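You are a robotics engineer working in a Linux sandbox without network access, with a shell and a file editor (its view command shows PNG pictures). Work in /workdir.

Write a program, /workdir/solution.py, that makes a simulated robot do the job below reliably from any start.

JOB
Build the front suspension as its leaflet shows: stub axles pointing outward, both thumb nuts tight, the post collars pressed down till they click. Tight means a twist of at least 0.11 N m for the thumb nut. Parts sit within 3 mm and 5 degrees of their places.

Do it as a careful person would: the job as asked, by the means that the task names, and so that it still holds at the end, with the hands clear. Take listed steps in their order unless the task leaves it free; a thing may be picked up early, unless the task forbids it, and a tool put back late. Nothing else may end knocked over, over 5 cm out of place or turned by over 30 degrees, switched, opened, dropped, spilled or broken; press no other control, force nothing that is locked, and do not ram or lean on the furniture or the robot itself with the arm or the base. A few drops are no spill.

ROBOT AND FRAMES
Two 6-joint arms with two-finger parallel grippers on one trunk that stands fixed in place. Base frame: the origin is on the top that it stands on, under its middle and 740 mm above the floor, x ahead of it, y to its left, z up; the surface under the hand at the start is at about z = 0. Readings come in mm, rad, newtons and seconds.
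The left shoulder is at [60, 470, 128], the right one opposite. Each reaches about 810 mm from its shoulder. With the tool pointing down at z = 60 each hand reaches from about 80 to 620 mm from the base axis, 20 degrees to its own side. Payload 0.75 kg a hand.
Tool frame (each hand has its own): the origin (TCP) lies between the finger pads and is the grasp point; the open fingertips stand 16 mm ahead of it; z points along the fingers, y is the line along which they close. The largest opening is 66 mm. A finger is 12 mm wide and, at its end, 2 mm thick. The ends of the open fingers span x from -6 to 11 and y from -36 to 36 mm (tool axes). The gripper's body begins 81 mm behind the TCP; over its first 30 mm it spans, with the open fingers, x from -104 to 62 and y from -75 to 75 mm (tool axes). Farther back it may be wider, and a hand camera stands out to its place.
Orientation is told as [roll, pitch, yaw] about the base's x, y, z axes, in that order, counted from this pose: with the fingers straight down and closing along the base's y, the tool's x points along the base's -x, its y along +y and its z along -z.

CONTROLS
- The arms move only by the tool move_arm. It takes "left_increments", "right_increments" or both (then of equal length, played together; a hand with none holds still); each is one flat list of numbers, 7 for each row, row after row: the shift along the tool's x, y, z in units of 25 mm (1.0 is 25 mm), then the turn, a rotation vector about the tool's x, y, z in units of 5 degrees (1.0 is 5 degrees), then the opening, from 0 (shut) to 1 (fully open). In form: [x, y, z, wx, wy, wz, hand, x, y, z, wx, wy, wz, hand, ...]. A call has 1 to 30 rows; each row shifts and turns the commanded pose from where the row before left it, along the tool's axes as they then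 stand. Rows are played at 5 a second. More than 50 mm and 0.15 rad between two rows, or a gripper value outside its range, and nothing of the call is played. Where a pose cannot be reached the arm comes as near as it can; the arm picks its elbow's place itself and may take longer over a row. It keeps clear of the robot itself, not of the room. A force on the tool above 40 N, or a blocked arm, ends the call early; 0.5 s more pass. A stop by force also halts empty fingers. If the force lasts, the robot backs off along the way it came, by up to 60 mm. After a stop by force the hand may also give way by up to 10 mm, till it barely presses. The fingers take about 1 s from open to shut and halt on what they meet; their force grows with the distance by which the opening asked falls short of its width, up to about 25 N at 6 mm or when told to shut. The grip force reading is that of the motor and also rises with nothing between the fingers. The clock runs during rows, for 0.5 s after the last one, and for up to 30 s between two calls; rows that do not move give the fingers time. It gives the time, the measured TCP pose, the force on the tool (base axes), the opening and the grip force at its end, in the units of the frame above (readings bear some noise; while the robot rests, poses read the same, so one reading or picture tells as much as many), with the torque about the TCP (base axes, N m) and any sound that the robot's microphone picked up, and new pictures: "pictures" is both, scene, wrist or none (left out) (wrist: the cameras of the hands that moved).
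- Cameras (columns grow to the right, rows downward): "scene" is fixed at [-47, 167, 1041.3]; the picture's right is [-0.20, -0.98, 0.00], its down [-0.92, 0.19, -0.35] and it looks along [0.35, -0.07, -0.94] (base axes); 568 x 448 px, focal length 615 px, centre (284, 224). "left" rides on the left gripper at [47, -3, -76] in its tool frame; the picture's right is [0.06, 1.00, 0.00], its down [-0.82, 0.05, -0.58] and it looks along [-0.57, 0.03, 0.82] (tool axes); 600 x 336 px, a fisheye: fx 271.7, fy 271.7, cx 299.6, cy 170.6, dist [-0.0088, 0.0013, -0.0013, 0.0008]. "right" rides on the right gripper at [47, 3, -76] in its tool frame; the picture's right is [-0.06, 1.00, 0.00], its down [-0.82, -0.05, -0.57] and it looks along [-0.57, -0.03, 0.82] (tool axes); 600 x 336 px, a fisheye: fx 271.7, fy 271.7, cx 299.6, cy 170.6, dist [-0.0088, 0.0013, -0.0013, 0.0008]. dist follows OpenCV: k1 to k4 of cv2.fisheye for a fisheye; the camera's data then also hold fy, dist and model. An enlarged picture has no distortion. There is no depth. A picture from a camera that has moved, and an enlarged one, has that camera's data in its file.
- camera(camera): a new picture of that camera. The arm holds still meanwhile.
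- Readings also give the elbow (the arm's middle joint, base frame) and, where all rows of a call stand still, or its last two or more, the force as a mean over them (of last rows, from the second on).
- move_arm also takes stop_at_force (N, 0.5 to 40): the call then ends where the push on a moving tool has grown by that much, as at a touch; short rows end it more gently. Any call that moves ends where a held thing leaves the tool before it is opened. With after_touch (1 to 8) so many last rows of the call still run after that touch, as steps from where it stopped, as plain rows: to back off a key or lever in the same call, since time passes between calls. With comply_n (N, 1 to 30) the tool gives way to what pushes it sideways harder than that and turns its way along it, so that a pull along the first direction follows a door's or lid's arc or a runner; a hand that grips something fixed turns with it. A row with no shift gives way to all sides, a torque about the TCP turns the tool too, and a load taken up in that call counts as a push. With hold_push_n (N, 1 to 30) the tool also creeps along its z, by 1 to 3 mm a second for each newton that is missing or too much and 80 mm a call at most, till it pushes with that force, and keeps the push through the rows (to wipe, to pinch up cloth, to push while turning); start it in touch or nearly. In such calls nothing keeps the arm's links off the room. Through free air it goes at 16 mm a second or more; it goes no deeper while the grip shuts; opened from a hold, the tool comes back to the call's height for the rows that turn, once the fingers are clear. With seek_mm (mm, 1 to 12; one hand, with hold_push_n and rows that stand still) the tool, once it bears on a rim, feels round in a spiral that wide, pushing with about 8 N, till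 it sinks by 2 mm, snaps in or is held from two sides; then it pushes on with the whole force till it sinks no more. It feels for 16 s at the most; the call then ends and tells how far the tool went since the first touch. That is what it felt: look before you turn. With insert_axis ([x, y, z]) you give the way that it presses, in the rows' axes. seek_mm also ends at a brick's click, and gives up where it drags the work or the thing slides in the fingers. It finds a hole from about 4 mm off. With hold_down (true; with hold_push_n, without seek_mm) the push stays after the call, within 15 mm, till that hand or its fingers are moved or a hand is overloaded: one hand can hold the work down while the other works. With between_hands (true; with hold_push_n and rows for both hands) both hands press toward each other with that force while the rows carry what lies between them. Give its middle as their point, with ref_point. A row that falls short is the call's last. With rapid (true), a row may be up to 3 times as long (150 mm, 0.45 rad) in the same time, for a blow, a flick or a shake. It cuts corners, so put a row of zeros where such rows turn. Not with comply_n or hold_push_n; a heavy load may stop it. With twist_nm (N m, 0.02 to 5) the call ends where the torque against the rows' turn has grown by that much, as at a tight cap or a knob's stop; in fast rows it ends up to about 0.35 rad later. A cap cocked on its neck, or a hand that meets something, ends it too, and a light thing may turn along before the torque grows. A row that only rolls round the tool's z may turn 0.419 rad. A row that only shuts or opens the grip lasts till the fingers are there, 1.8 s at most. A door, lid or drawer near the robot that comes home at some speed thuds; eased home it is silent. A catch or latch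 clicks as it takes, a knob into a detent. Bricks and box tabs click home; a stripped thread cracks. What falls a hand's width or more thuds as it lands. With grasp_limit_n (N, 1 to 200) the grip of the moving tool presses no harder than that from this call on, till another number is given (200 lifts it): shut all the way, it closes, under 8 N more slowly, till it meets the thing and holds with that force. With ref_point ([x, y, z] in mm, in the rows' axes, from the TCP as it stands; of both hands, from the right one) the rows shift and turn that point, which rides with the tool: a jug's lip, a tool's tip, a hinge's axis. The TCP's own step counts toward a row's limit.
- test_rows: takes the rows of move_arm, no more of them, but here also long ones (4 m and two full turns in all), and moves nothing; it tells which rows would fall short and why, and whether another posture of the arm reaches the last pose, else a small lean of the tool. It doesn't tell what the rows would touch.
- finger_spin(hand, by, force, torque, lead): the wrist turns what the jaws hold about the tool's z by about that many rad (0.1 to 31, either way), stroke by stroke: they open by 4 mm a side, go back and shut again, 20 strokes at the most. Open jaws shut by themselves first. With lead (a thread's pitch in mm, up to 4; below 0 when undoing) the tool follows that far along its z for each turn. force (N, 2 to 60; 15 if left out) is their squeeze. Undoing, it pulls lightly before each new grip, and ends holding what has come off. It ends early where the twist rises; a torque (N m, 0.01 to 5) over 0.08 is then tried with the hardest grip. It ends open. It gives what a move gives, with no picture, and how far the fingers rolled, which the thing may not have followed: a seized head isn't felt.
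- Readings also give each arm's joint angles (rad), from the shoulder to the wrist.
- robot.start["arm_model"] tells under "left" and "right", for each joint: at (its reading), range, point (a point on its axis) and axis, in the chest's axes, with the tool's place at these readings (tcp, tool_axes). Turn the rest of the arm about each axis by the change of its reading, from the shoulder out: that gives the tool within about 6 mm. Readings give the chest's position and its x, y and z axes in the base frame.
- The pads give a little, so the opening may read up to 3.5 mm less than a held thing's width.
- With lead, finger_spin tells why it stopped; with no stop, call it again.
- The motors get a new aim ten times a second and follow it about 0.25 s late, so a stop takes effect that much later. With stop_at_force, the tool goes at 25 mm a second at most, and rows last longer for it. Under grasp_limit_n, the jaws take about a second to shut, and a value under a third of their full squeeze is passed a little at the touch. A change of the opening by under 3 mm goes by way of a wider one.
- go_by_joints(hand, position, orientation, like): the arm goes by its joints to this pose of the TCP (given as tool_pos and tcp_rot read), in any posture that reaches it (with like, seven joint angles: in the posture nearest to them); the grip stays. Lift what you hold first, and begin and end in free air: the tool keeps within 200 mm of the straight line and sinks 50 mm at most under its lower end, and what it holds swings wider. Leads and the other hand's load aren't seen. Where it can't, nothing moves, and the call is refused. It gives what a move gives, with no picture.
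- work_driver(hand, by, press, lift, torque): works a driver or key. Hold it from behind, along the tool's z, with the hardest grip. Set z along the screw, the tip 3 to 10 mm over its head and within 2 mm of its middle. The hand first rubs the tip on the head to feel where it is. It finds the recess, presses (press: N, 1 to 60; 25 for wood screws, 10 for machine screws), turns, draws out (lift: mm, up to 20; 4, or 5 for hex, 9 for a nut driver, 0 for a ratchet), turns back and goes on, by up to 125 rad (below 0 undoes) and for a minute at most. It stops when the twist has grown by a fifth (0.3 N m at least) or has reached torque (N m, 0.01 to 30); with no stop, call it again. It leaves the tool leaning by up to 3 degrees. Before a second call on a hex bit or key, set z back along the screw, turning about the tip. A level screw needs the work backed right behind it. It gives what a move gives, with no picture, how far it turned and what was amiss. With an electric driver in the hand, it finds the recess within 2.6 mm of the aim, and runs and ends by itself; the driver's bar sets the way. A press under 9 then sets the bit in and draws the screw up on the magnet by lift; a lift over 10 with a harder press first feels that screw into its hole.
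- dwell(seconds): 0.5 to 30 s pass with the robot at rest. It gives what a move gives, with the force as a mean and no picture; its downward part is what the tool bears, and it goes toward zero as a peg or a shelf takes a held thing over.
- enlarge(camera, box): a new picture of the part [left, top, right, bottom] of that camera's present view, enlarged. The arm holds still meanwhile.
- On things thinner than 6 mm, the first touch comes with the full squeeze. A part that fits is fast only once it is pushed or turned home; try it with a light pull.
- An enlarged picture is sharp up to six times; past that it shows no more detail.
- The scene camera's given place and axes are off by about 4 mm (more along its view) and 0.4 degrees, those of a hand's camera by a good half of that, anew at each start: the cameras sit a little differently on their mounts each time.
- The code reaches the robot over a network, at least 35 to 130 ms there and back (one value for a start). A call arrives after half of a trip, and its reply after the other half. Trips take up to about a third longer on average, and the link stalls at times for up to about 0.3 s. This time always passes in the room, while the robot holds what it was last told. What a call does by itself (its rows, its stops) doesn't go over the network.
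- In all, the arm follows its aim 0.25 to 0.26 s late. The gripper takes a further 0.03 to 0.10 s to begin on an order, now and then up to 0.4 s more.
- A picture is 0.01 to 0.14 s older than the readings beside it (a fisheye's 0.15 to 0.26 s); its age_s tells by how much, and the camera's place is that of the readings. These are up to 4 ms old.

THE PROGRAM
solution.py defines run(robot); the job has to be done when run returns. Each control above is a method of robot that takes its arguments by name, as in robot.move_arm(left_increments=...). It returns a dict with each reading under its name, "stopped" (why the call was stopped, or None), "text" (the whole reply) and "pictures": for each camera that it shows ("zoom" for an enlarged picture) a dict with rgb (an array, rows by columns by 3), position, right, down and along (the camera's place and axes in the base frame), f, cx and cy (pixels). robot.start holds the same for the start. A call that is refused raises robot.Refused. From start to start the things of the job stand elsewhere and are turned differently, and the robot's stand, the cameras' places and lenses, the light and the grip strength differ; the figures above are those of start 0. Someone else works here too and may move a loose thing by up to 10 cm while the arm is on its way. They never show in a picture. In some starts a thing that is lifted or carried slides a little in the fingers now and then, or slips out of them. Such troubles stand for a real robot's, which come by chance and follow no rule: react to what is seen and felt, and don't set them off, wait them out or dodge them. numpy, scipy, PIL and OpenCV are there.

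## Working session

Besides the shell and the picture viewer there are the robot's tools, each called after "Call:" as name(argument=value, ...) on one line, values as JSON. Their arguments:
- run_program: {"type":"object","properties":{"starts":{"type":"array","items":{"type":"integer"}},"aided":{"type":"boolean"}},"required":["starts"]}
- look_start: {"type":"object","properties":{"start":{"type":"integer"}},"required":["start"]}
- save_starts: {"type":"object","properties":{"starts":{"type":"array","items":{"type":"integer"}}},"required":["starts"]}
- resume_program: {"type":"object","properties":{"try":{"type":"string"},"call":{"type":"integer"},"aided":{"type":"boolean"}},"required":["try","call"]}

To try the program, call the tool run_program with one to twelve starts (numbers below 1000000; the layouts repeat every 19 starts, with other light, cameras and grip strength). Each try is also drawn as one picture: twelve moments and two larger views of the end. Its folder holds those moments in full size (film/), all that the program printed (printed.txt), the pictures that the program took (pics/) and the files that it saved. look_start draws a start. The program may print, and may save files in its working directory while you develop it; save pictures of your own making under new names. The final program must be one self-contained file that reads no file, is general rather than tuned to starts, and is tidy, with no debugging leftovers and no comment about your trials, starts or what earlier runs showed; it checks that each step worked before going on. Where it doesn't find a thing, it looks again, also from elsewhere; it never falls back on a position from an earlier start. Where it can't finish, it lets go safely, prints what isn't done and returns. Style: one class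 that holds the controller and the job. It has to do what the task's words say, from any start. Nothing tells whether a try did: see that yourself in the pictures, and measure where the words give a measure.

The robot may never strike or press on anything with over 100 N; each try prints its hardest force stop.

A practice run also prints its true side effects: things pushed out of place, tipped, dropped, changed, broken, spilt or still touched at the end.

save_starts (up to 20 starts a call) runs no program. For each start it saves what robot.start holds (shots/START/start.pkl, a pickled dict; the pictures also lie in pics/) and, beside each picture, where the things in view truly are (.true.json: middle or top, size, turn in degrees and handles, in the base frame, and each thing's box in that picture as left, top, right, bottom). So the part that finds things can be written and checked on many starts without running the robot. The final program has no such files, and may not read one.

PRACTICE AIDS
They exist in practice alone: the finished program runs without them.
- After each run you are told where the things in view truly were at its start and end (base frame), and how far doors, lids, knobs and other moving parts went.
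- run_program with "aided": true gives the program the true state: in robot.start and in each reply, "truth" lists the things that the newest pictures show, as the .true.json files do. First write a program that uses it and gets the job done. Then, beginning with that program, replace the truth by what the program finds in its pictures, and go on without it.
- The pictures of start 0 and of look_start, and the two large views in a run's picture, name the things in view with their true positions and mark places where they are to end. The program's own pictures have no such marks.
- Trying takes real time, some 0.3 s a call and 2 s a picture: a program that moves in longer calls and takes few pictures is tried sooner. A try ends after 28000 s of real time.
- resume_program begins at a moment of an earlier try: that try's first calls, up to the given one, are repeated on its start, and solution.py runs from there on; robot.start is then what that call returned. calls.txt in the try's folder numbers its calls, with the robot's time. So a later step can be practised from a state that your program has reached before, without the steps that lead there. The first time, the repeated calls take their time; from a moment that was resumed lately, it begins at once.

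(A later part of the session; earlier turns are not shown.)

View /workdir/tmp/g.png

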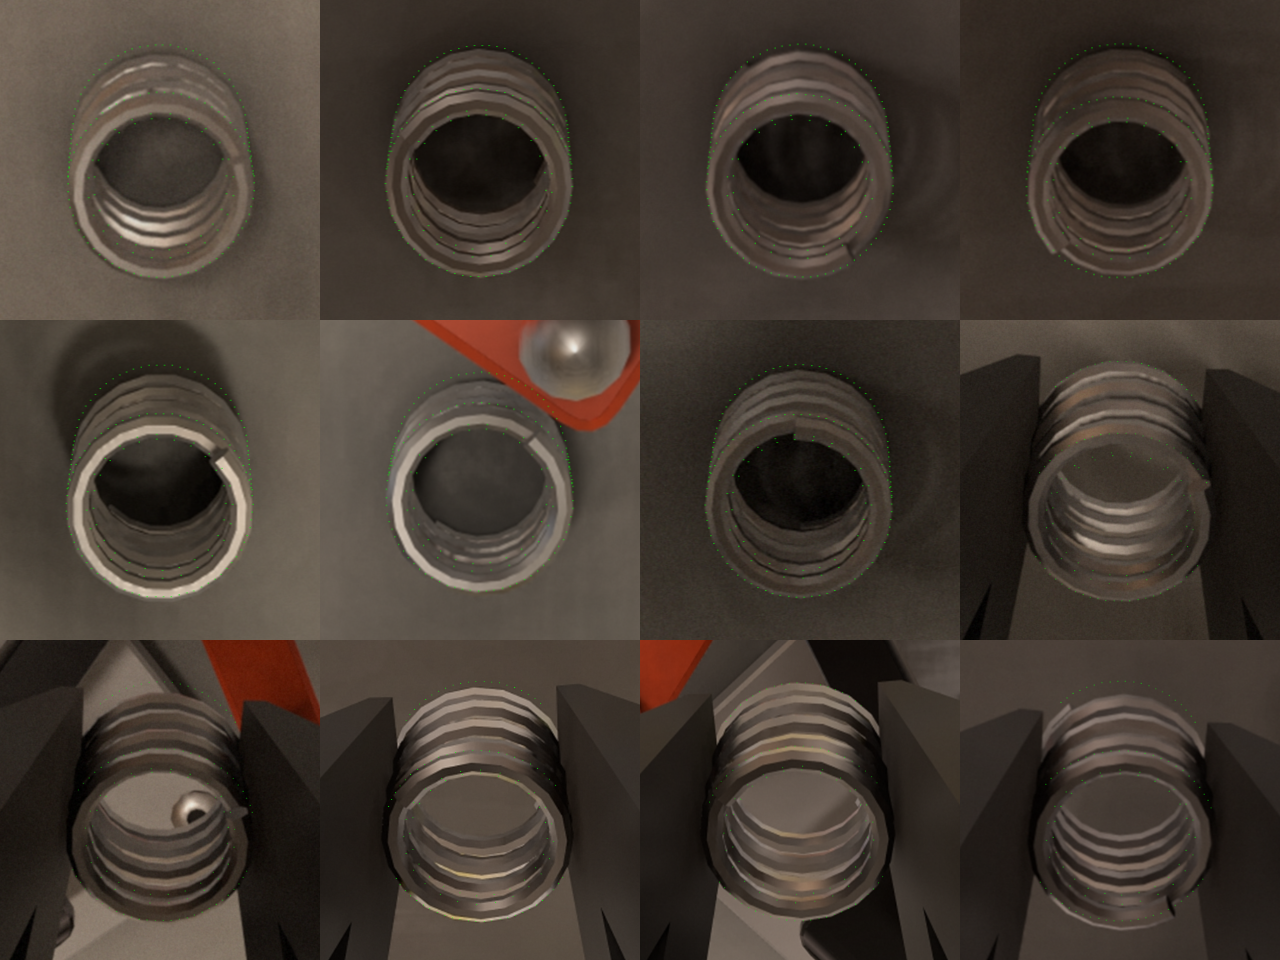

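```bash
cd /workdir; wc -l src/*.py dev/*.py; cat mk.sh; cat src/a_geom.py src/b_shapes.py
```

```text
  246 src/a_geom.py
  137 src/b_shapes.py
  181 src/c_view.py
  122 src/d_arm.py
  307 src/e_ctl.py
   82 src/f_find.py
   63 src/g_hold.py
  153 src/h_job.py
   34 dev/base.py
   72 dev/hooks.py
   38 dev/kin.py
   41 dev/models.py
    9 dev/x_build.py
   33 dev/x_close.py
   25 dev/x_col.py
   22 dev/x_nut.py
   18 dev/x_nut2.py
   14 dev/x_survey.py
 1597 total
#!/bin/bash
cd /workdir; cat src/*.py dev/hooks.py $(for n in "$@"; do echo dev/$n.py; done) > solution.py; python -m py_compile solution.py && rm -rf __pycache__
"""Builds the front suspension of the leaflet with two soft arms, guided by the hand cameras."""
from itertools import product
from types import SimpleNamespace as Record

import cv2
import numpy as np
from scipy.spatial.transform import Rotation

X, Y, Z = np.eye(3)
DOWN = np.diag([-1.0, 1.0, -1.0])
norm = np.linalg.norm
rad = np.radians


# ---------------------------------------------------------------- poses (mm and rad, 4 x 4 matrices)

def turn(vector):
    return cv2.Rodrigues(np.asarray(vector, float))[0]


def turn_of(matrix):
    axis = np.array([matrix[2, 1] - matrix[1, 2], matrix[0, 2] - matrix[2, 0], matrix[1, 0] - matrix[0, 1]]) / 2
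    sine, cosine = np.sqrt(axis @ axis), (matrix[0, 0] + matrix[1, 1] + matrix[2, 2] - 1) / 2
    if cosine < -0.9:
        return Rotation.from_matrix(matrix[:3, :3]).as_rotvec()
    return axis * np.arctan2(sine, cosine) / sine if sine > 1e-9 else axis


def pose(position=(0, 0, 0), rotation=None, yaw=0.0):
    out = np.eye(4)
    out[:3, :3] = turn(Z * yaw) if rotation is None else rotation
    out[:3, 3] = position
    return out


def inv(a):
    return pose(-a[:3, :3].T @ a[:3, 3], a[:3, :3].T)


def apply(a, points):
    return np.asarray(points, float) @ a[:3, :3].T + a[:3, 3]


def twist(six):
    return pose(six[:3], turn(six[3:]))


def twist_of(a):
    return np.concatenate([a[:3, 3], turn_of(a)])


def shifted(a, by):
    return pose(a[:3, 3] + by, a[:3, :3])


def turned(a, by, about):
    """The pose turned by a rotation vector about a point, both in the outer frame."""
    rotation = turn(by)
    return pose(about - rotation @ about, rotation) @ a


def adjoint(a):
    """Carries a twist from the frame of the pose into the outer frame."""
    x, y, z = a[:3, 3]
    out = np.zeros((6, 6))
    out[:3, :3] = out[3:, 3:] = a[:3, :3]
    out[:3, 3:] = np.array([[0, -z, y], [z, 0, -x], [-y, x, 0]]) @ a[:3, :3]
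    return out


def yaw_of(a):
    return np.arctan2(a[1, 0], a[0, 0])


def tilt_of(a):
    return np.arccos(np.clip(a[2, 2], -1, 1))


def upright(a, height=0.0):
    return pose((a[0, 3], a[1, 3], height), yaw=yaw_of(a))


def wrap(angle):
    return (angle + np.pi) % (2 * np.pi) - np.pi


def unit(v):
    return v / np.maximum(norm(v, axis=-1, keepdims=True), 1e-12)


def spread(*sigmas):
    """Information matrix of a pose from its six standard deviations (mm, then degrees)."""
    return np.diag(1 / np.r_[sigmas[:3], rad(sigmas[3:])] ** 2)


# ---------------------------------------------------------------- outlines, solids and shapes

def circle(radius, x=0.0, y=0.0, count=24):
    a = np.arange(count) * 2 * np.pi / count
    return np.c_[x + radius * np.cos(a), y + radius * np.sin(a)]


def rounded(corners, radii, steps=4):
    """The counter-clockwise polygon with its corners rounded."""
    corners = np.asarray(corners, float)
    out = []
    for k, radius in enumerate(np.broadcast_to(radii, len(corners))):
        a, b = unit(corners[k] - corners[k - 1]), unit(corners[(k + 1) % len(corners)] - corners[k])
        if radius == 0:
            out.append(corners[k])
            continue
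        bend = np.arccos(a @ b)
        middle = corners[k] + unit(b - a) * radius / np.cos(bend / 2)
        angles = np.arctan2(-a[0], a[1]) + np.linspace(0, bend, steps + 1)
        out += list(middle + radius * np.c_[np.cos(angles), np.sin(angles)])
    return np.array(out)


def box(x0, x1, y0, y1, radius=0.0):
    return rounded([(x0, y0), (x1, y0), (x1, y1), (x0, y1)], radius)


def strip(a, b, width):
    a, b = np.array(a, float), np.array(b, float)
    side = unit(b - a)[::-1] * [1, -1] * width / 2
    return np.array([a + side, b + side, b - side, a - side])


def inset(outline, by):
    after = unit(np.roll(outline, -1, 0) - outline)[:, ::-1] * [-1, 1]
    before = np.roll(after, 1, 0)
    return outline + by * (after + before) / (1 + (after * before).sum(1))[:, None]


def loft(levels, holes=(), frame=None, gap=1.5, weight=1.0, blocks=True):
    """A convex solid through outlines at rising heights, with sample points on its edges."""
    rings = np.array([np.c_[outline, np.full(len(outline), z)] for outline, z in levels])
    along = np.roll(rings, -1, 1) - rings
    faces = unit(np.cross(along[:-1] + along[1:], rings[1:] - rings[:-1]))
    count = rings.shape[1]
    bands = np.concatenate([np.tile(-Z, (1, count, 1)), faces, np.tile(Z, (1, count, 1))])
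    lines = [(rings, along, bands[:-1], bands[1:], gap * 0.6),
             (rings[:-1], rings[1:] - rings[:-1], np.roll(faces, 1, 1), faces, gap)]
    for x, y, radius, z in holes:
        ring = np.c_[circle(radius * 1.006, x, y), np.full(24, z)]
        run = np.roll(ring, -1, 0) - ring
        lines.append((ring, run, np.tile(Z, (24, 1)), unit(np.cross(Z, run)), 0.0))
    samples = []
    for *parts, step in lines:
        start, run, first, second = (p.reshape(-1, 3) for p in parts)
        length = norm(run, axis=1)
        pieces = np.maximum(1, np.round(length / (step or 9))).astype(int)
        k = np.repeat(np.arange(len(start)), pieces)
        part = (np.concatenate([np.arange(n) for n in pieces]) + 0.5) / pieces[k]
        share = np.minimum(1, length[k] / pieces[k] / (step or 0.6))
        samples.append((start[k] + run[k] * part[:, None], unit(run[k]), first[k], second[k], share * weight))
    point, tangent, first, second, share = (np.concatenate(a) for a in zip(*samples))
    frame = np.eye(4) if frame is None else frame
    rotation = frame[:3, :3].T
    normals = np.r_[faces.reshape(-1, 3), [-Z, Z]] @ rotation
    anchors = apply(frame, np.r_[rings[:-1].reshape(-1, 3), rings[0, :1], rings[-1, :1]])
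    corners = apply(frame, rings.reshape(-1, 3))
    return Record(point=apply(frame, point), tangent=tangent @ rotation, first=first @ rotation,
                  second=second @ rotation, weight=share, normals=normals, offsets=(normals * anchors).sum(1),
                  corners=corners, low=corners.min(0), high=corners.max(0), blocks=blocks,
                  holes={(x, y, 0.0) for x, y, *_ in holes})


def prism(outline, z0, z1, bevel=0.0, holes=(), **more):
    """An upright prism with bevelled rims; holes are (x, y, radius), with a chamfer at the top."""
    inner = inset(outline, bevel)
    levels = [(inner, z0), (outline, z0 + bevel), (outline, z1 - bevel), (inner, z1)] if bevel \
        else [(outline, z0), (outline, z1)]
    return loft(levels, [(x, y, radius + out, z1 - 0.4 + out) for x, y, radius in holes for out in (0, 0.4)], **more)


def pin(x, y, radius, z0, z1, taper, rise, **more):
    return loft([(circle(radius, x, y), z0), (circle(radius, x, y), z1 - rise), (circle(radius - taper, x, y), z1)],
                **more)


def depth(solid, points):
    """Signed distance from the solid's nearest face plane: below zero inside."""
    return (points @ solid.normals.T - solid.offsets).max(1)


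def shadowed(solid, points, eye, margin):
    """Which of the points the eye cannot see for this solid."""
    ray = eye - points
    ray[np.abs(ray) < 1e-9] = 1e-9
    a, b = (solid.low - margin - points) / ray, (solid.high + margin - points) / ray
    near = np.flatnonzero(np.maximum(np.minimum(a, b).max(1), 0) < np.maximum(a, b).min(1))
    out = np.zeros(len(points), bool)
    if len(near):
        rate = ray[near] @ solid.normals.T
        rate[np.abs(rate) < 1e-9] = 1e-9
        reach = (solid.offsets + margin - points[near] @ solid.normals.T) / rate
        out[near] = np.where(rate < 0, reach, 0).max(1).clip(0) < np.where(rate > 0, reach, 1).min(1)
    return out


def union(solids, margin=0.25):
    """A rigid shape of solids, with those edge samples that lie on its surface."""
    owner = np.concatenate([np.full(len(s.point), k) for k, s in enumerate(solids)])
    points = np.concatenate([s.point for s in solids])
    keep = np.concatenate([s.weight for s in solids]) > 0
    blocking = [(k, s) for k, s in enumerate(solids) if s.blocks]
    for k, solid in blocking:
        keep &= (owner == k) | (depth(solid, points) > 0.08)
    shape = Record(blocking=blocking, owner=owner[keep], margin=margin,
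                   corners=np.concatenate([s.corners for s in solids]),
                   holes=np.array([hole for s in solids for hole in s.holes]))
    for name in ("point", "tangent", "first", "second", "weight"):
        setattr(shape, name, np.concatenate([getattr(s, name) for s in solids])[keep])
    shape.crease = (shape.first * shape.second).sum(1) < np.cos(rad(28))
    shape.middle = (shape.corners.min(0) + shape.corners.max(0)) / 2
    shape.radius = norm(shape.corners - shape.middle, axis=1).max()
    rim = shape.crease & (shape.second[:, 2] > 0.99) | (shape.first[:, 2] > 0.99) & shape.crease
    shape.top = shape.point[rim] + np.cross(Z, shape.tangent[rim]) * np.where(shape.first[rim, 2:] > 0.99, -1.2, 1.2)
    shape.cloud = points[np.unique(np.round(points / 3), axis=0, return_index=True)[1]]
    return shape


def hidden_by(shape, place, points):
    """Which of the points a shape at this place hides from an eye at the origin."""
    back = inv(place)
    local = apply(back, points)
    return np.any([shadowed(solid, local, back[:3, 3], shape.margin) for _, solid in shape.blocking], axis=0)


def distance(shape, place, points):
    local = apply(inv(place), points)
    return np.min([depth(solid, local) for _, solid in shape.blocking], axis=0)


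def edges_of(shape, eye):
    """The indices of the edge samples that an eye sees, and which of them lie on a contour."""
    ray = eye - shape.point
    first, second = (ray * shape.first).sum(1) > 0, (ray * shape.second).sum(1) > 0
    seen = np.flatnonzero((first ^ second) | (first & shape.crease))
    if len(shape.blocking) > 1:
        points, owner = shape.point[seen], shape.owner[seen]
        seen = seen[~np.any([shadowed(s, points, eye, 0.02) & (owner != k) for k, s in shape.blocking], axis=0)]
    return seen, (first ^ second)[seen]


# ---------------------------------------------------------------- the hand, the chassis and the parts

OPEN = 66.0
TIPS = np.array([2.5, 0.0, 16.0])


def finger_shape(side):
    def level(z, x0, x1, y0, y1):
        return box(x0, x1, *sorted((side * y0, side * y1))), z
    return union([loft([level(-44, -22, 26, 5, 25), level(16, -3.5, 8.5, 0, 1.5)], gap=3),
                  loft([level(-81, -22, 26, 5, 25), level(-44, -22, 36, 5, 25)], gap=6)], margin=0.7)


FINGERS = {side: finger_shape(side) for side in (1, -1)}
PALM = union([prism(box(-32, 34, -77, 77), -115, -79, gap=25), prism(box(30, 64, -14, 14), -100, -62, gap=25),
              prism(box(-155, 40, -48, 48), -215, -103, gap=25)])


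def fingers_at(tool, width):
    return [(shape, tool @ pose(Y * side * width / 2)) for side, shape in FINGERS.items()]


def chassis_shape():
    solids = [prism(box(-69.6, 50, -61.7, 61.7, 3.6), 0, 4.9),
              prism(box(-66, 36, -32, 32), 4.9, 20.5, weight=0),
              prism(rounded([(-38, -39.8), (40, -39.8), (40, 39.8), (-38, 39.8)], [0, 3.7, 3.7, 0]), 20.5, 23),
              prism(rounded([(-79.4, -44.2), (-55.9, -55.7), (-35.7, -39.8), (-35.7, 39.8), (-55.9, 55.7),
                             (-79.4, 44.2)], [4.6, 4.6, 0, 0, 4.6, 4.6]), 20.5, 23)]
    for side in (1, -1):
        solids += [pin(-16, 24 * side, 2.47, 22, 79.2, 0.7, 1.0), pin(16, 24 * side, 2.45, 22, 93.1, 0.7, 1.0),
                   pin(-62, 30 * side, 3.29, 22, 77.9, 0.55, 0.8)]
        for x in (-62.5, 43.6):
            solids += [prism(circle(3.0, x, 55.1 * side), 5.0, 5.1, blocks=False, weight=0.4),
                       prism(circle(1.1, x, 55.1 * side, 12), 6.2, 6.3, blocks=False, weight=0.6)]
    return union(solids)


CHASSIS = chassis_shape()
TRUNK = union([prism(circle(52, count=12), -10, 25), prism(circle(42, count=12), 0, 140),
               prism(circle(22, count=12), 0, 900)])
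FOOT_RADIUS = 95
FOOT = union([prism(circle(FOOT_RADIUS + 8, count=12), -5, 22), prism(circle(60, count=12), 0, 150)])
LEAFLET = union([loft([(box(125, 340, -220, 245), 0), (box(320, 340, -220, 245), 215)], gap=50)])


def bar_shape(length, width, radius, span, bore):
    return union([prism(box(-length / 2, length / 2, -width / 2, width / 2, radius), 0, 8, 0.4,
                        [(x, 0, bore) for x in (-span / 2, span / 2)])])


def wishbone_shape(height, kingpin):
    solids = [prism(box(-23, 23, -7, 7, 2), 0, height, 0.4, [(-16, 0, 2.85), (16, 0, 2.85)]),
              prism(box(-8, 8, 51, 65, 3.7), 0, 8, 0.4, [] if kingpin else [(0, 58, 2.5)])]
    solids += [prism(strip((18.85 * side, 3), (3.3 * side, 54), 7.3), 0, 7.9) for side in (1, -1)]
    return union(solids + [pin(0, 58, 2, 7, 45, 0.6, 1)] * kingpin)


def steering_shape(side):
    axle = pose((0, 0, 6.9), turn(-side * np.pi / 2 * X))
    return union([prism(box(-7, 7, -7, 7, 1.9), 0, 14, 0.4, gap=1), prism(circle(3.6), 13, 16.8, 0.4, [(0, 0, 2.3)], gap=1),
                  prism(circle(4.9), 6, 9, frame=axle, gap=1), prism(circle(2.5), 7, 26, 0.3, frame=axle, gap=1),
                  prism(rounded(strip((3, 0.77 * side), (30, -6 * side), 8), [0, 1.5, 1.5, 0]), 0, 5, 0.4, gap=1),
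                  loft([(circle(2.55 * np.cos(a), 26, -5 * side, 12), 9.6 + 2.55 * np.sin(a))
                        for a in rad(np.arange(-75, 76, 25))], weight=0.4)])


def ring_shape(radius, bore, z0, z1, bevel=0.0):
    return union([prism(circle(radius, count=36), z0, z1, bevel, [(0, 0, bore)], gap=1)])


def foam_shape():
    outline = rounded([(-24.1, 33.8), (-24.1, -33.8), (-4.4, -62), (18.2, -64.3), (18.2, 64.3), (-4.4, 62)],
                      [21.6, 21.6, 17.5, 7.4, 7.4, 17.5])
    return union([prism(outline, 0, 21.8, 0.5, [(0, -30, 3.7), (0, 30, 3.7)], gap=2.5)])


def kind(name, shape, likeness, grasps, tint=(0, 0), shade=(-9, 9), clarity=0.5):
    """A kind of part that looks the same after a turn by likeness (degrees; 0 if it is round).

    Each grasp gives the direction in which the fingers close, the width, and the fingertips' x and height.
    Tint and shade are its colour against the table; clarity is the least share of its edges that a picture shows.
    """
    middle, radius = cv2.minEnclosingCircle(shape.corners[:, :2].astype(np.float32))
    return Record(name=name, shape=shape, likeness=likeness, grasps=grasps, tint=np.array(tint), shade=shade,
                  clarity=clarity, middle=np.r_[middle, 0], radius=radius, height=shape.corners[:, 2].max())


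RISER = kind("riser block", bar_shape(46, 14, 1.8, 32, 2.9), 180, [(90, 14, 0, 1.5), (0, 46, 0, 1.5)], (0.2, -0.7))
LOWER = kind("lower wishbone", wishbone_shape(35, True), 360, [(90, 14, 0, 21), (0, 46, 0, 21)], shade=(-9, -0.1),
             clarity=0.45)
STEERING = {side: kind(f"{name} steering block", steering_shape(side), 360, [(0, 14, 0, 6.5)], (0.75, -0.33),
                       clarity=0.38) for side, name in ((1, "left"), (-1, "right"))}
SPRING = kind("kingpin spring", ring_shape(6, 4.3, 0, 11), 0, [(90, 12, 0, 2.5)], clarity=0.33)
UPPER = kind("upper wishbone", wishbone_shape(8, False), 360, [(90, 14, 0, 1.5), (0, 46, 0, 1.5)], shade=(-0.25, 9),
             clarity=0.45)
BRACE = kind("cross brace", bar_shape(66, 16, 5.3, 48, 2.9), 180, [(90, 16, 0, 1.5)], (-0.55, 0.6))
NUT = kind("thumb nut", ring_shape(8, 2.85, 1, 9.8), 0, [(90, 15, -TIPS[0], 2.5)], (1.1, -0.05), clarity=0.3)
FOAM = kind("foam bumper", foam_shape(), 360, [(0, 42, -3, 12)], clarity=0.45)
PLATE = kind("bumper plate", bar_shape(84, 20, 7, 60, 3.75), 180, [(90, 20, 0, 1.5)], (0.12, -1.3))
COLLAR = kind("post collar", ring_shape(7.5, 3.75, 0, 10, 0.5), 0, [(90, 14, 0, 2)], (-0.08, -0.85))
KINDS = [RISER, LOWER, *STEERING.values(), SPRING, UPPER, BRACE, NUT, FOAM, PLATE, COLLAR]


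def step_of(kind, position, yaw, entry, base=None):
    """A part's seat, on the chassis or on an earlier step's part, and how high above it the pins end."""
    return Record(kind=kind, seat=pose(position, yaw=rad(yaw)), entry=entry, base=base, part=None)


def leaflet_steps():
    sides = (1, -1)
    steps = [step_of(RISER, (0, 24 * side, 23), 0, 70) for side in sides]
    lowers = {side: step_of(LOWER, (0, 24 * side, 31), 90 - 90 * side, 62) for side in sides}
    steps += lowers.values()
    steps += [step_of(STEERING[side], (0, 58, 8), 90 - 90 * side, 37, lowers[side]) for side in sides]
    steps += [step_of(SPRING, (0, 58, 22), 0, 23, lowers[side]) for side in sides]
    steps += [step_of(UPPER, (0, 0, 35), 0, 27, lowers[side]) for side in sides]
    steps += [step_of(BRACE, (16, 0, 74), 90, 19)] + [step_of(NUT, (16, 24 * side, 82), 0, 11) for side in sides]
    steps += [step_of(FOAM, (-62, 0, 23), 0, 55), step_of(PLATE, (-62, 0, 45), 90, 33)]
    return steps + [step_of(COLLAR, (-62, 30 * side, 53), 0, 25) for side in sides]


def turns_of(kind, gap):
    """The turns about the vertical that leave a part as it looks; for a round one, every gap degrees."""
    return [pose(yaw=yaw) for yaw in rad(np.arange(0, 360, kind.likeness or gap))]


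def looks_like(kind, tint):
    strength = norm(tint[:2])
    coloured = strength > 0.22 and unit(tint[:2]) @ unit(kind.tint) > 0.92 if kind.tint.any() else strength < 0.22
    return coloured and kind.shade[0] < tint[2] < kind.shade[1]



def surround(kind, place, margin):
    """Points that enclose a part at this place with a margin."""
    return np.concatenate([apply(place, kind.shape.corners) + margin * way for way in (X, -X, Y, -Y)])
```

```bash
cd /workdir; cat src/c_view.py src/d_arm.py
```

```text
# ---------------------------------------------------------------- finding shapes in pictures

def view_of(picture):
    """An enlarged picture with its colour gradients."""
    smooth = cv2.GaussianBlur(picture["rgb"].astype(np.float32), (0, 0), 0.8)
    level = np.sqrt((cv2.blur(smooth.mean(2), (5, 5)) + 25) / 125)[..., None]
    dx = cv2.Sobel(smooth, cv2.CV_32F, 1, 0, scale=1 / 8) / level
    dy = cv2.Sobel(smooth, cv2.CV_32F, 0, 1, scale=1 / 8) / level
    return Record(smooth=smooth, dx=dx, dy=dy, grain=max(0.35, float(np.median(np.sqrt((dx ** 2).mean(2))))),
                  f=picture["f"], centre=np.array([picture["cx"], picture["cy"]]) - 0.5,
                  size=np.array(smooth.shape[1::-1]), maps={})


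def project(view, points):
    return view.f * points[..., :2] / np.maximum(points[..., 2:], 1e-3) + view.centre


def rays(view, pixels):
    pixels = np.asarray(pixels, float)
    return np.concatenate([(pixels - view.centre) / view.f, np.ones(pixels.shape[:-1] + (1,))], -1)


def visible(view, points, others=(), margin=3):
    """Which of the points (camera frame) lie in the picture with none of the other shapes before them."""
    pixels = project(view, points)
    keep = ((pixels > margin) & (pixels < view.size - 1 - margin)).all(-1) & (points[:, 2] > 10)
    for shape, place in others:
        index = np.flatnonzero(keep)
        keep[index[hidden_by(shape, place, points[index])]] = False
    return keep


def trace(view, shape, place, others=(), margin=3):
    """The visible edge samples: indices, pixels, normals in the picture, weights."""
    seen, contour = edges_of(shape, inv(place)[:3, 3])
    points = apply(place, shape.point[seen])
    keep = visible(view, points, others, margin)
    seen, contour, points = seen[keep], contour[keep], points[keep]
    pixels = project(view, points)
    step = project(view, points + 0.1 * shape.tangent[seen] @ place[:3, :3].T) - pixels
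    length = np.minimum(1, norm(step, axis=1) * points[:, 2] / view.f * 12)
    return seen, pixels, unit(step)[:, ::-1] * [1, -1], shape.weight[seen] * length * np.where(contour, 1, 0.7)


def peaks(view, pixels, normals, reach):
    """Offsets and strengths of the clearest edges that cross each normal."""
    steps = np.arange(-reach - 1, reach + 2)
    along = normals[:, ::-1] * [1, -1]
    gx = gy = 0
    for side in (-1.5, 0, 1.5):
        grid = ((pixels + side * along)[:, None] + steps[:, None] * normals[:, None]).astype(np.float32)
        gx = gx + cv2.remap(view.dx, grid, None, cv2.INTER_LINEAR) / 3
        gy = gy + cv2.remap(view.dy, grid, None, cv2.INTER_LINEAR) / 3
    nx, ny = normals.astype(np.float32).T[..., None, None]
    across, askew = (np.sqrt(np.einsum("ijk,ijk->ij", g, g) / 3) for g in (gx * nx + gy * ny, gx * ny - gy * nx))
    before, here, after = across[:, :-2], across[:, 1:-1], across[:, 2:]
    floor = cv2.morphologyEx(across, cv2.MORPH_OPEN, np.ones((1, 11)))
    strength = np.where((here >= before) & (here > after), here - (1.2 * askew + floor)[:, 1:-1], 0).clip(0)
    offset = steps[1:-1] + 0.5 * (before - after) / np.minimum(before - 2 * here + after, -1e-6)
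    best = np.argsort(-strength, 1)[:, :5]
    strength = np.take_along_axis(strength, best, 1) ** 2
    return np.take_along_axis(offset, best, 1), strength / (strength + (2.5 * view.grain) ** 2)


def slopes(view, shape, place, seen, normals):
    """How far each sample moves along its normal for a twist of the shape in its own frame."""
    points = apply(place, shape.point[seen])
    rate = np.c_[normals, -(normals * points[:, :2]).sum(1) / points[:, 2]] * view.f / points[:, 2:]
    rate = rate @ place[:3, :3]
    return np.c_[rate, np.cross(shape.point[seen], rate)]


def refine(view, shape, place, prior, others=(), reaches=(10, 5, 4), anchor=None):
    """Draws the shape on to the picture's edges while the prior holds it near the anchor.

    Gives its place in the camera's frame, the information on it, the share of its edges found and their amount.
    """
    anchor = place if anchor is None else anchor
    for reach in reaches:
        seen, pixels, normals, weight = trace(view, shape, place, others)
        if len(seen) < 12:
            return Record(place=anchor, information=prior, quality=0.0, count=0.0)
        offset, strength = peaks(view, pixels, normals, reach)
        slope = slopes(view, shape, place, seen, normals)
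        away, step = twist_of(inv(anchor) @ place), np.zeros(6)
        for sigma in np.geomspace(reach / 2.2, max(0.8, reach / 5), 6):
            miss = offset - (slope @ step)[:, None]
            belief = strength * np.exp(-0.5 * (miss / sigma) ** 2)
            total = belief.sum(1)
            trust = weight * total / (total + 0.25) / (2.5 * sigma) ** 2
            information = prior + slope.T @ (slope * trust[:, None])
            pull = slope.T @ (trust * (belief * miss).sum(1) / (total + 1e-9))
            step += np.linalg.solve(information, pull - prior @ (away + step))
        place = place @ twist(step)
    return Record(place=place, information=information, quality=float(weight @ belief.max(1) / weight.sum()),
                  count=weight.sum())


def sharp_edges(view):
    """How clearly each pixel lies on a sharp edge (0 to 1), and twice the direction of that edge's normal."""
    if "sharp" not in view.maps:
        xx, yy, xy = (cv2.GaussianBlur((a * b).mean(2), (0, 0), 1.0)
                      for a, b in ((view.dx, view.dx), (view.dy, view.dy), (view.dx, view.dy)))
        strength = np.sqrt(np.sqrt((xx - yy) ** 2 + 4 * xy ** 2))
        strength = cv2.morphologyEx(strength, cv2.MORPH_TOPHAT, np.ones((9, 9))) ** 2
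        view.maps["sharp"] = strength / (strength + (2.5 * view.grain) ** 2), np.arctan2(2 * xy, xx - yy)
    return view.maps["sharp"]


def edge_maps(view, shrink, pad):
    """Coarse maps of how near a sharp edge of each of twelve directions is."""
    if (shrink, pad) not in view.maps:
        strength, direction = sharp_edges(view)
        maps = []
        for k in range(12):
            layer = strength * np.exp(6 * (np.cos(direction - k * np.pi / 6) - 1)).astype(np.float32)
            layer = cv2.dilate(layer, np.ones((shrink, shrink)), anchor=(0, 0))[::shrink, ::shrink]
            maps.append(np.pad(cv2.GaussianBlur(layer, (0, 0), 0.7), pad, constant_values=0.15))
        view.maps[shrink, pad] = np.array(maps)
    return view.maps[shrink, pad]


def slide(view, shape, place, others=(), reach=40, shrink=3):
    """Shifts the shape across the line of sight to where its edges match best; gives the score and the place."""
    _, pixels, normals, weight = trace(view, shape, place, others, margin=-reach // 2)
    if len(pixels) < 12:
        return 0.0, place
    total = np.cumsum(weight)
    pick = np.searchsorted(total, (np.arange(160) + 0.5) / 160 * total[-1])
    span = int(np.ceil(reach / shrink))
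    pad = 32 * (span // 16 + 1) + 2
    layer = np.round(np.arctan2(normals[pick, 1], normals[pick, 0]) * 12 / np.pi).astype(int) % 12
    column, row = (np.floor((pixels[pick] + 0.5) / shrink).astype(int) + pad - span).T
    windows = np.lib.stride_tricks.sliding_window_view(edge_maps(view, shrink, pad), (2 * span + 1,) * 2, (1, 2))
    score = windows[layer, row, column].mean(0)
    down, right = np.unravel_index(score.argmax(), score.shape)
    shift = np.array([right - span, down - span, 0]) * shrink / view.f * apply(place, shape.middle)[2]
    return float(score.max()), shifted(place, shift)


def grounded(camera, place, height=0.0):
    """The place (camera frame) moved along the line of sight till it is at this height."""
    eye, spot = camera[:3, 3], apply(camera, place[:3, 3])
    return shifted(place, place[:3, 3] * (height - spot[2]) / (spot[2] - eye[2]))


def hunt(view, camera, shape, guesses, prior, reach, tries=2):
    """The best fit of a shape that stands near one of the guesses (base frame); reach is in mm."""
    back = inv(camera)
    scale = view.f / apply(back, guesses[0][:3, 3])[2]
    shrink = int(np.clip(np.round(scale * shape.radius / 25), 2, 8))
    found = sorted((slide(view, shape, back @ guess, view.fingers, int(reach * scale), shrink) for guess in guesses),
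                   key=lambda item: -item[0])
    reaches = [size for size in (24, 16, 10, 7) if size < 3.3 * shrink] + [5, 4]
    return max((refine(view, shape, grounded(camera, place, guesses[0][2, 3]), prior, view.fingers, reaches)
                for _, place in found[:tries]), key=lambda fit: fit.quality)


def patches(view, camera, others):
    """The groups of sharp edges on the free table, each as its points (base frame)."""
    step = 3
    grid = np.stack(np.meshgrid(*(np.arange(1, size, step) for size in view.size)), -1)
    lines = rays(view, grid.reshape(-1, 2))
    points = lines * ((4 - camera[2, 3]) / np.minimum(lines @ camera[2, :3], -0.1))[:, None]
    free = cv2.erode(visible(view, points, others, 0).reshape(grid.shape[:2]).astype(np.uint8), np.ones((3, 3)))
    sharp = (cv2.dilate(sharp_edges(view)[0], np.ones((step, step)))[1::step, 1::step] > 0.55) * free
    labels = cv2.connectedComponents(cv2.dilate(sharp, np.ones((3, 3))))[1] * sharp
    counts = np.bincount(labels.ravel())
    return [apply(camera, points[labels.ravel() == k]) for k in range(1, len(counts)) if counts[k] > 10]


def tint_of(view, shape, place):
    """Logarithms of the red and blue to green, and of the brightness, of a shape's top against the table round it."""
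    def colour(points):
        pixels = project(view, apply(place, points)).astype(np.float32)[None]
        return np.log(np.median(cv2.remap(view.smooth, pixels, None, cv2.INTER_LINEAR,
                                          borderMode=cv2.BORDER_REPLICATE)[0], 0) + 8)
    red, green, blue = colour(shape.top) - colour(np.c_[circle(shape.radius + 9, *shape.middle[:2]), np.zeros(24)])
    return np.array([red - green, blue - green, (red + green + blue) / 3])


# ---------------------------------------------------------------- an arm's geometry

JOINTS = [0, 1, 3, 4, 5, 6]
STRETCHED = rad(26)
ERROR_SIGMA = np.r_[rad([0.9, 0.2, 0.15, 2.5, 2.5, 2.5]), [2.0] * 3, rad([0.18] * 3), [2.2] * 3, rad([0.25] * 2)]
ERRORS = len(ERROR_SIGMA)
UNKNOWN_SIGMA = np.r_[ERROR_SIGMA, ERROR_SIGMA, 100, 100, 1]


def tool_pose(reply, side):
    return pose(reply[side + "_tool_pos"], Rotation.from_euler("xyz", reply[side + "_tcp_rot"]).as_matrix() @ DOWN)


def arm_of(start, side):
    """An arm as its model tells it. Its error holds joint offsets and shifts of the camera and the foot."""
    model, picture = start["arm_model"][side], start["pictures"][side]
    chest = np.array(start["chest position"])
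    home = pose(chest + model["tcp"], Rotation.from_matrix(np.array(model["tool_axes"]).T).as_matrix())
    axes = Rotation.from_matrix(np.array([picture[name] for name in ("right", "down", "along")]).T).as_matrix()
    zero = np.array(model["at"])[JOINTS]
    limits = np.array(model["range"])[JOINTS] + [0.04, -0.04]
    limits[2, 0] = STRETCHED
    return Record(side=side, zero=zero, home=home, limits=limits, axes=unit(np.array(model["axis"])[JOINTS]),
                  points=np.array(model["point"])[JOINTS] + chest, error=np.zeros(ERRORS),
                  mount=inv(tool_pose(start, side)) @ pose(picture["position"], axes),
                  lens=(picture["f"], np.array([picture["cx"], picture["cy"]]), picture["rgb"].shape[1::-1]),
                  q=zero.copy(), command=zero.copy(), aim=home, opening=1.0, width=OPEN, held=None, grip=None,
                  band=np.array([[-3, -8, -16, -5, -2, -4], [3, 28, 0, 2, 9, 4]]) / 1000)


def chain(arm, q):
    """The tool's pose, and each joint's axis and a point on it."""
    rotation, shift = np.eye(3), np.zeros(3)
    axes, points = np.empty((6, 3)), np.empty((6, 3))
    for k in range(6):
        axes[k], points[k] = rotation @ arm.axes[k], rotation @ arm.points[k] + shift
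        rotation = rotation @ turn(arm.axes[k] * (q[k] - arm.zero[k]))
        shift = points[k] - rotation @ arm.points[k]
    return pose(shift, rotation) @ arm.home, axes, points


def rates(axes, points, at):
    """The shift of a point and the turn for a unit step of each joint."""
    lever = at - points
    return np.vstack([(axes[:, [1, 2, 0]] * lever[:, [2, 0, 1]] - axes[:, [2, 0, 1]] * lever[:, [1, 2, 0]]).T, axes.T])


def miss_of(goal, now):
    return np.concatenate([goal[:3, 3] - now[:3, 3], turn_of(goal[:3, :3] @ now[:3, :3].T)])


def solve(arm, goal, q):
    """The joint angles near q at which the model gives this pose; None if there are none."""
    for _ in range(25):
        tool, axes, points = chain(arm, q)
        step = np.linalg.solve(rates(axes, points, tool[:3, 3]), miss_of(goal, tool))
        q = q + step * min(1.0, 0.5 / (np.abs(step).max() + 1e-12))
        if np.abs(step).max() < 1e-4:
            return q
    return None


def true_foot(arm):
    return shifted(turned(np.eye(4), np.r_[arm.error[15:], 0], arm.points[1]), arm.error[12:15])


def true_tool(arm, q):
    return true_foot(arm) @ chain(arm, q + arm.error[:6])[0]


def true_mount(arm):
    return arm.mount @ twist(arm.error[6:12])


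def reach(arm, goal, near=None, strict=True):
    """The joint readings at which the tool truly has this pose; None where it is out of reach."""
    goal = inv(true_foot(arm)) @ goal
    wrist = goal[:3, 3] - 200 * goal[:3, 2] - arm.points[1]
    if strict and (norm(wrist) > 604 or norm(wrist[:2]) < 130):
        return None
    if near is None:
        sense = np.sign(arm.axes[0, 2])
        waist, elbow = sense * np.arctan2(wrist[1], wrist[0]), 2 * np.arccos(norm(wrist) / 606) + 0.2
        shoulder = np.arctan2(norm(wrist[:2]), wrist[2]) - elbow / 2 - 0.1
        roll = wrap(waist - sense * (yaw_of(goal) + np.pi))
        near = np.array([waist, shoulder, elbow, 0, np.pi - shoulder - elbow, roll])
    q = solve(arm, goal, near)
    if q is None:
        return None if strict else near
    q = wrap(q - arm.error[:6])
    inside = ((q > arm.limits[:, 0]) & (q < arm.limits[:, 1])).all() and q[4] > 0.25
    return q if not strict or inside and elbow_room(q) > 0 else None


def elbow_room(q):
    """How far the upper arm's back stays within the side of the arm's foot, where a wall may stand."""
    back = 20 * np.cos(q[1]) - 320 * np.sin(q[1])
    return FOOT_RADIUS - 3 - back * np.sin(q[0]) - 45 * abs(np.cos(q[0]))


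def camera_rates(arm, q):
    """The camera's true pose, and its twist in the base frame for a unit of each of the arm's errors."""
    tool, axes, points = chain(arm, q + arm.error[:6])
    camera = true_foot(arm) @ tool @ true_mount(arm)
    joints = adjoint(true_foot(arm)) @ rates(axes, points, np.zeros(3))
    return camera, np.hstack([joints, adjoint(camera), adjoint(pose(arm.points[1]))[:, :5]])


def hand_pose(position, yaw, pitch=0.0, roll=0.0):
    """A tool pointing down, turned about the vertical, then about its own y and x."""
    return pose(position, turn(Z * yaw) @ DOWN @ turn(Y * pitch) @ turn(X * roll))


def holds_of(kind, lean):
    """The ways to hold a part with the tool leaning by so many degrees about the line along which it closes."""
    for rank, (across, width, x, tips) in enumerate(kind.grasps):
        for flip, pitch in product((0, 180)[:1 + (kind.likeness == 360)], rad(sorted({lean, -lean}))):
            tool = hand_pose((0, 0, 0), rad(across - 90 + flip), pitch)
            tool = shifted(tool, np.array([x, 0, tips + 6 * abs(np.sin(pitch))]) - apply(tool, TIPS))
            yield Record(kind=kind, tool=tool, width=width, cost=2 * rank, clear=min(kind.height, 36) - tips + 4)
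```

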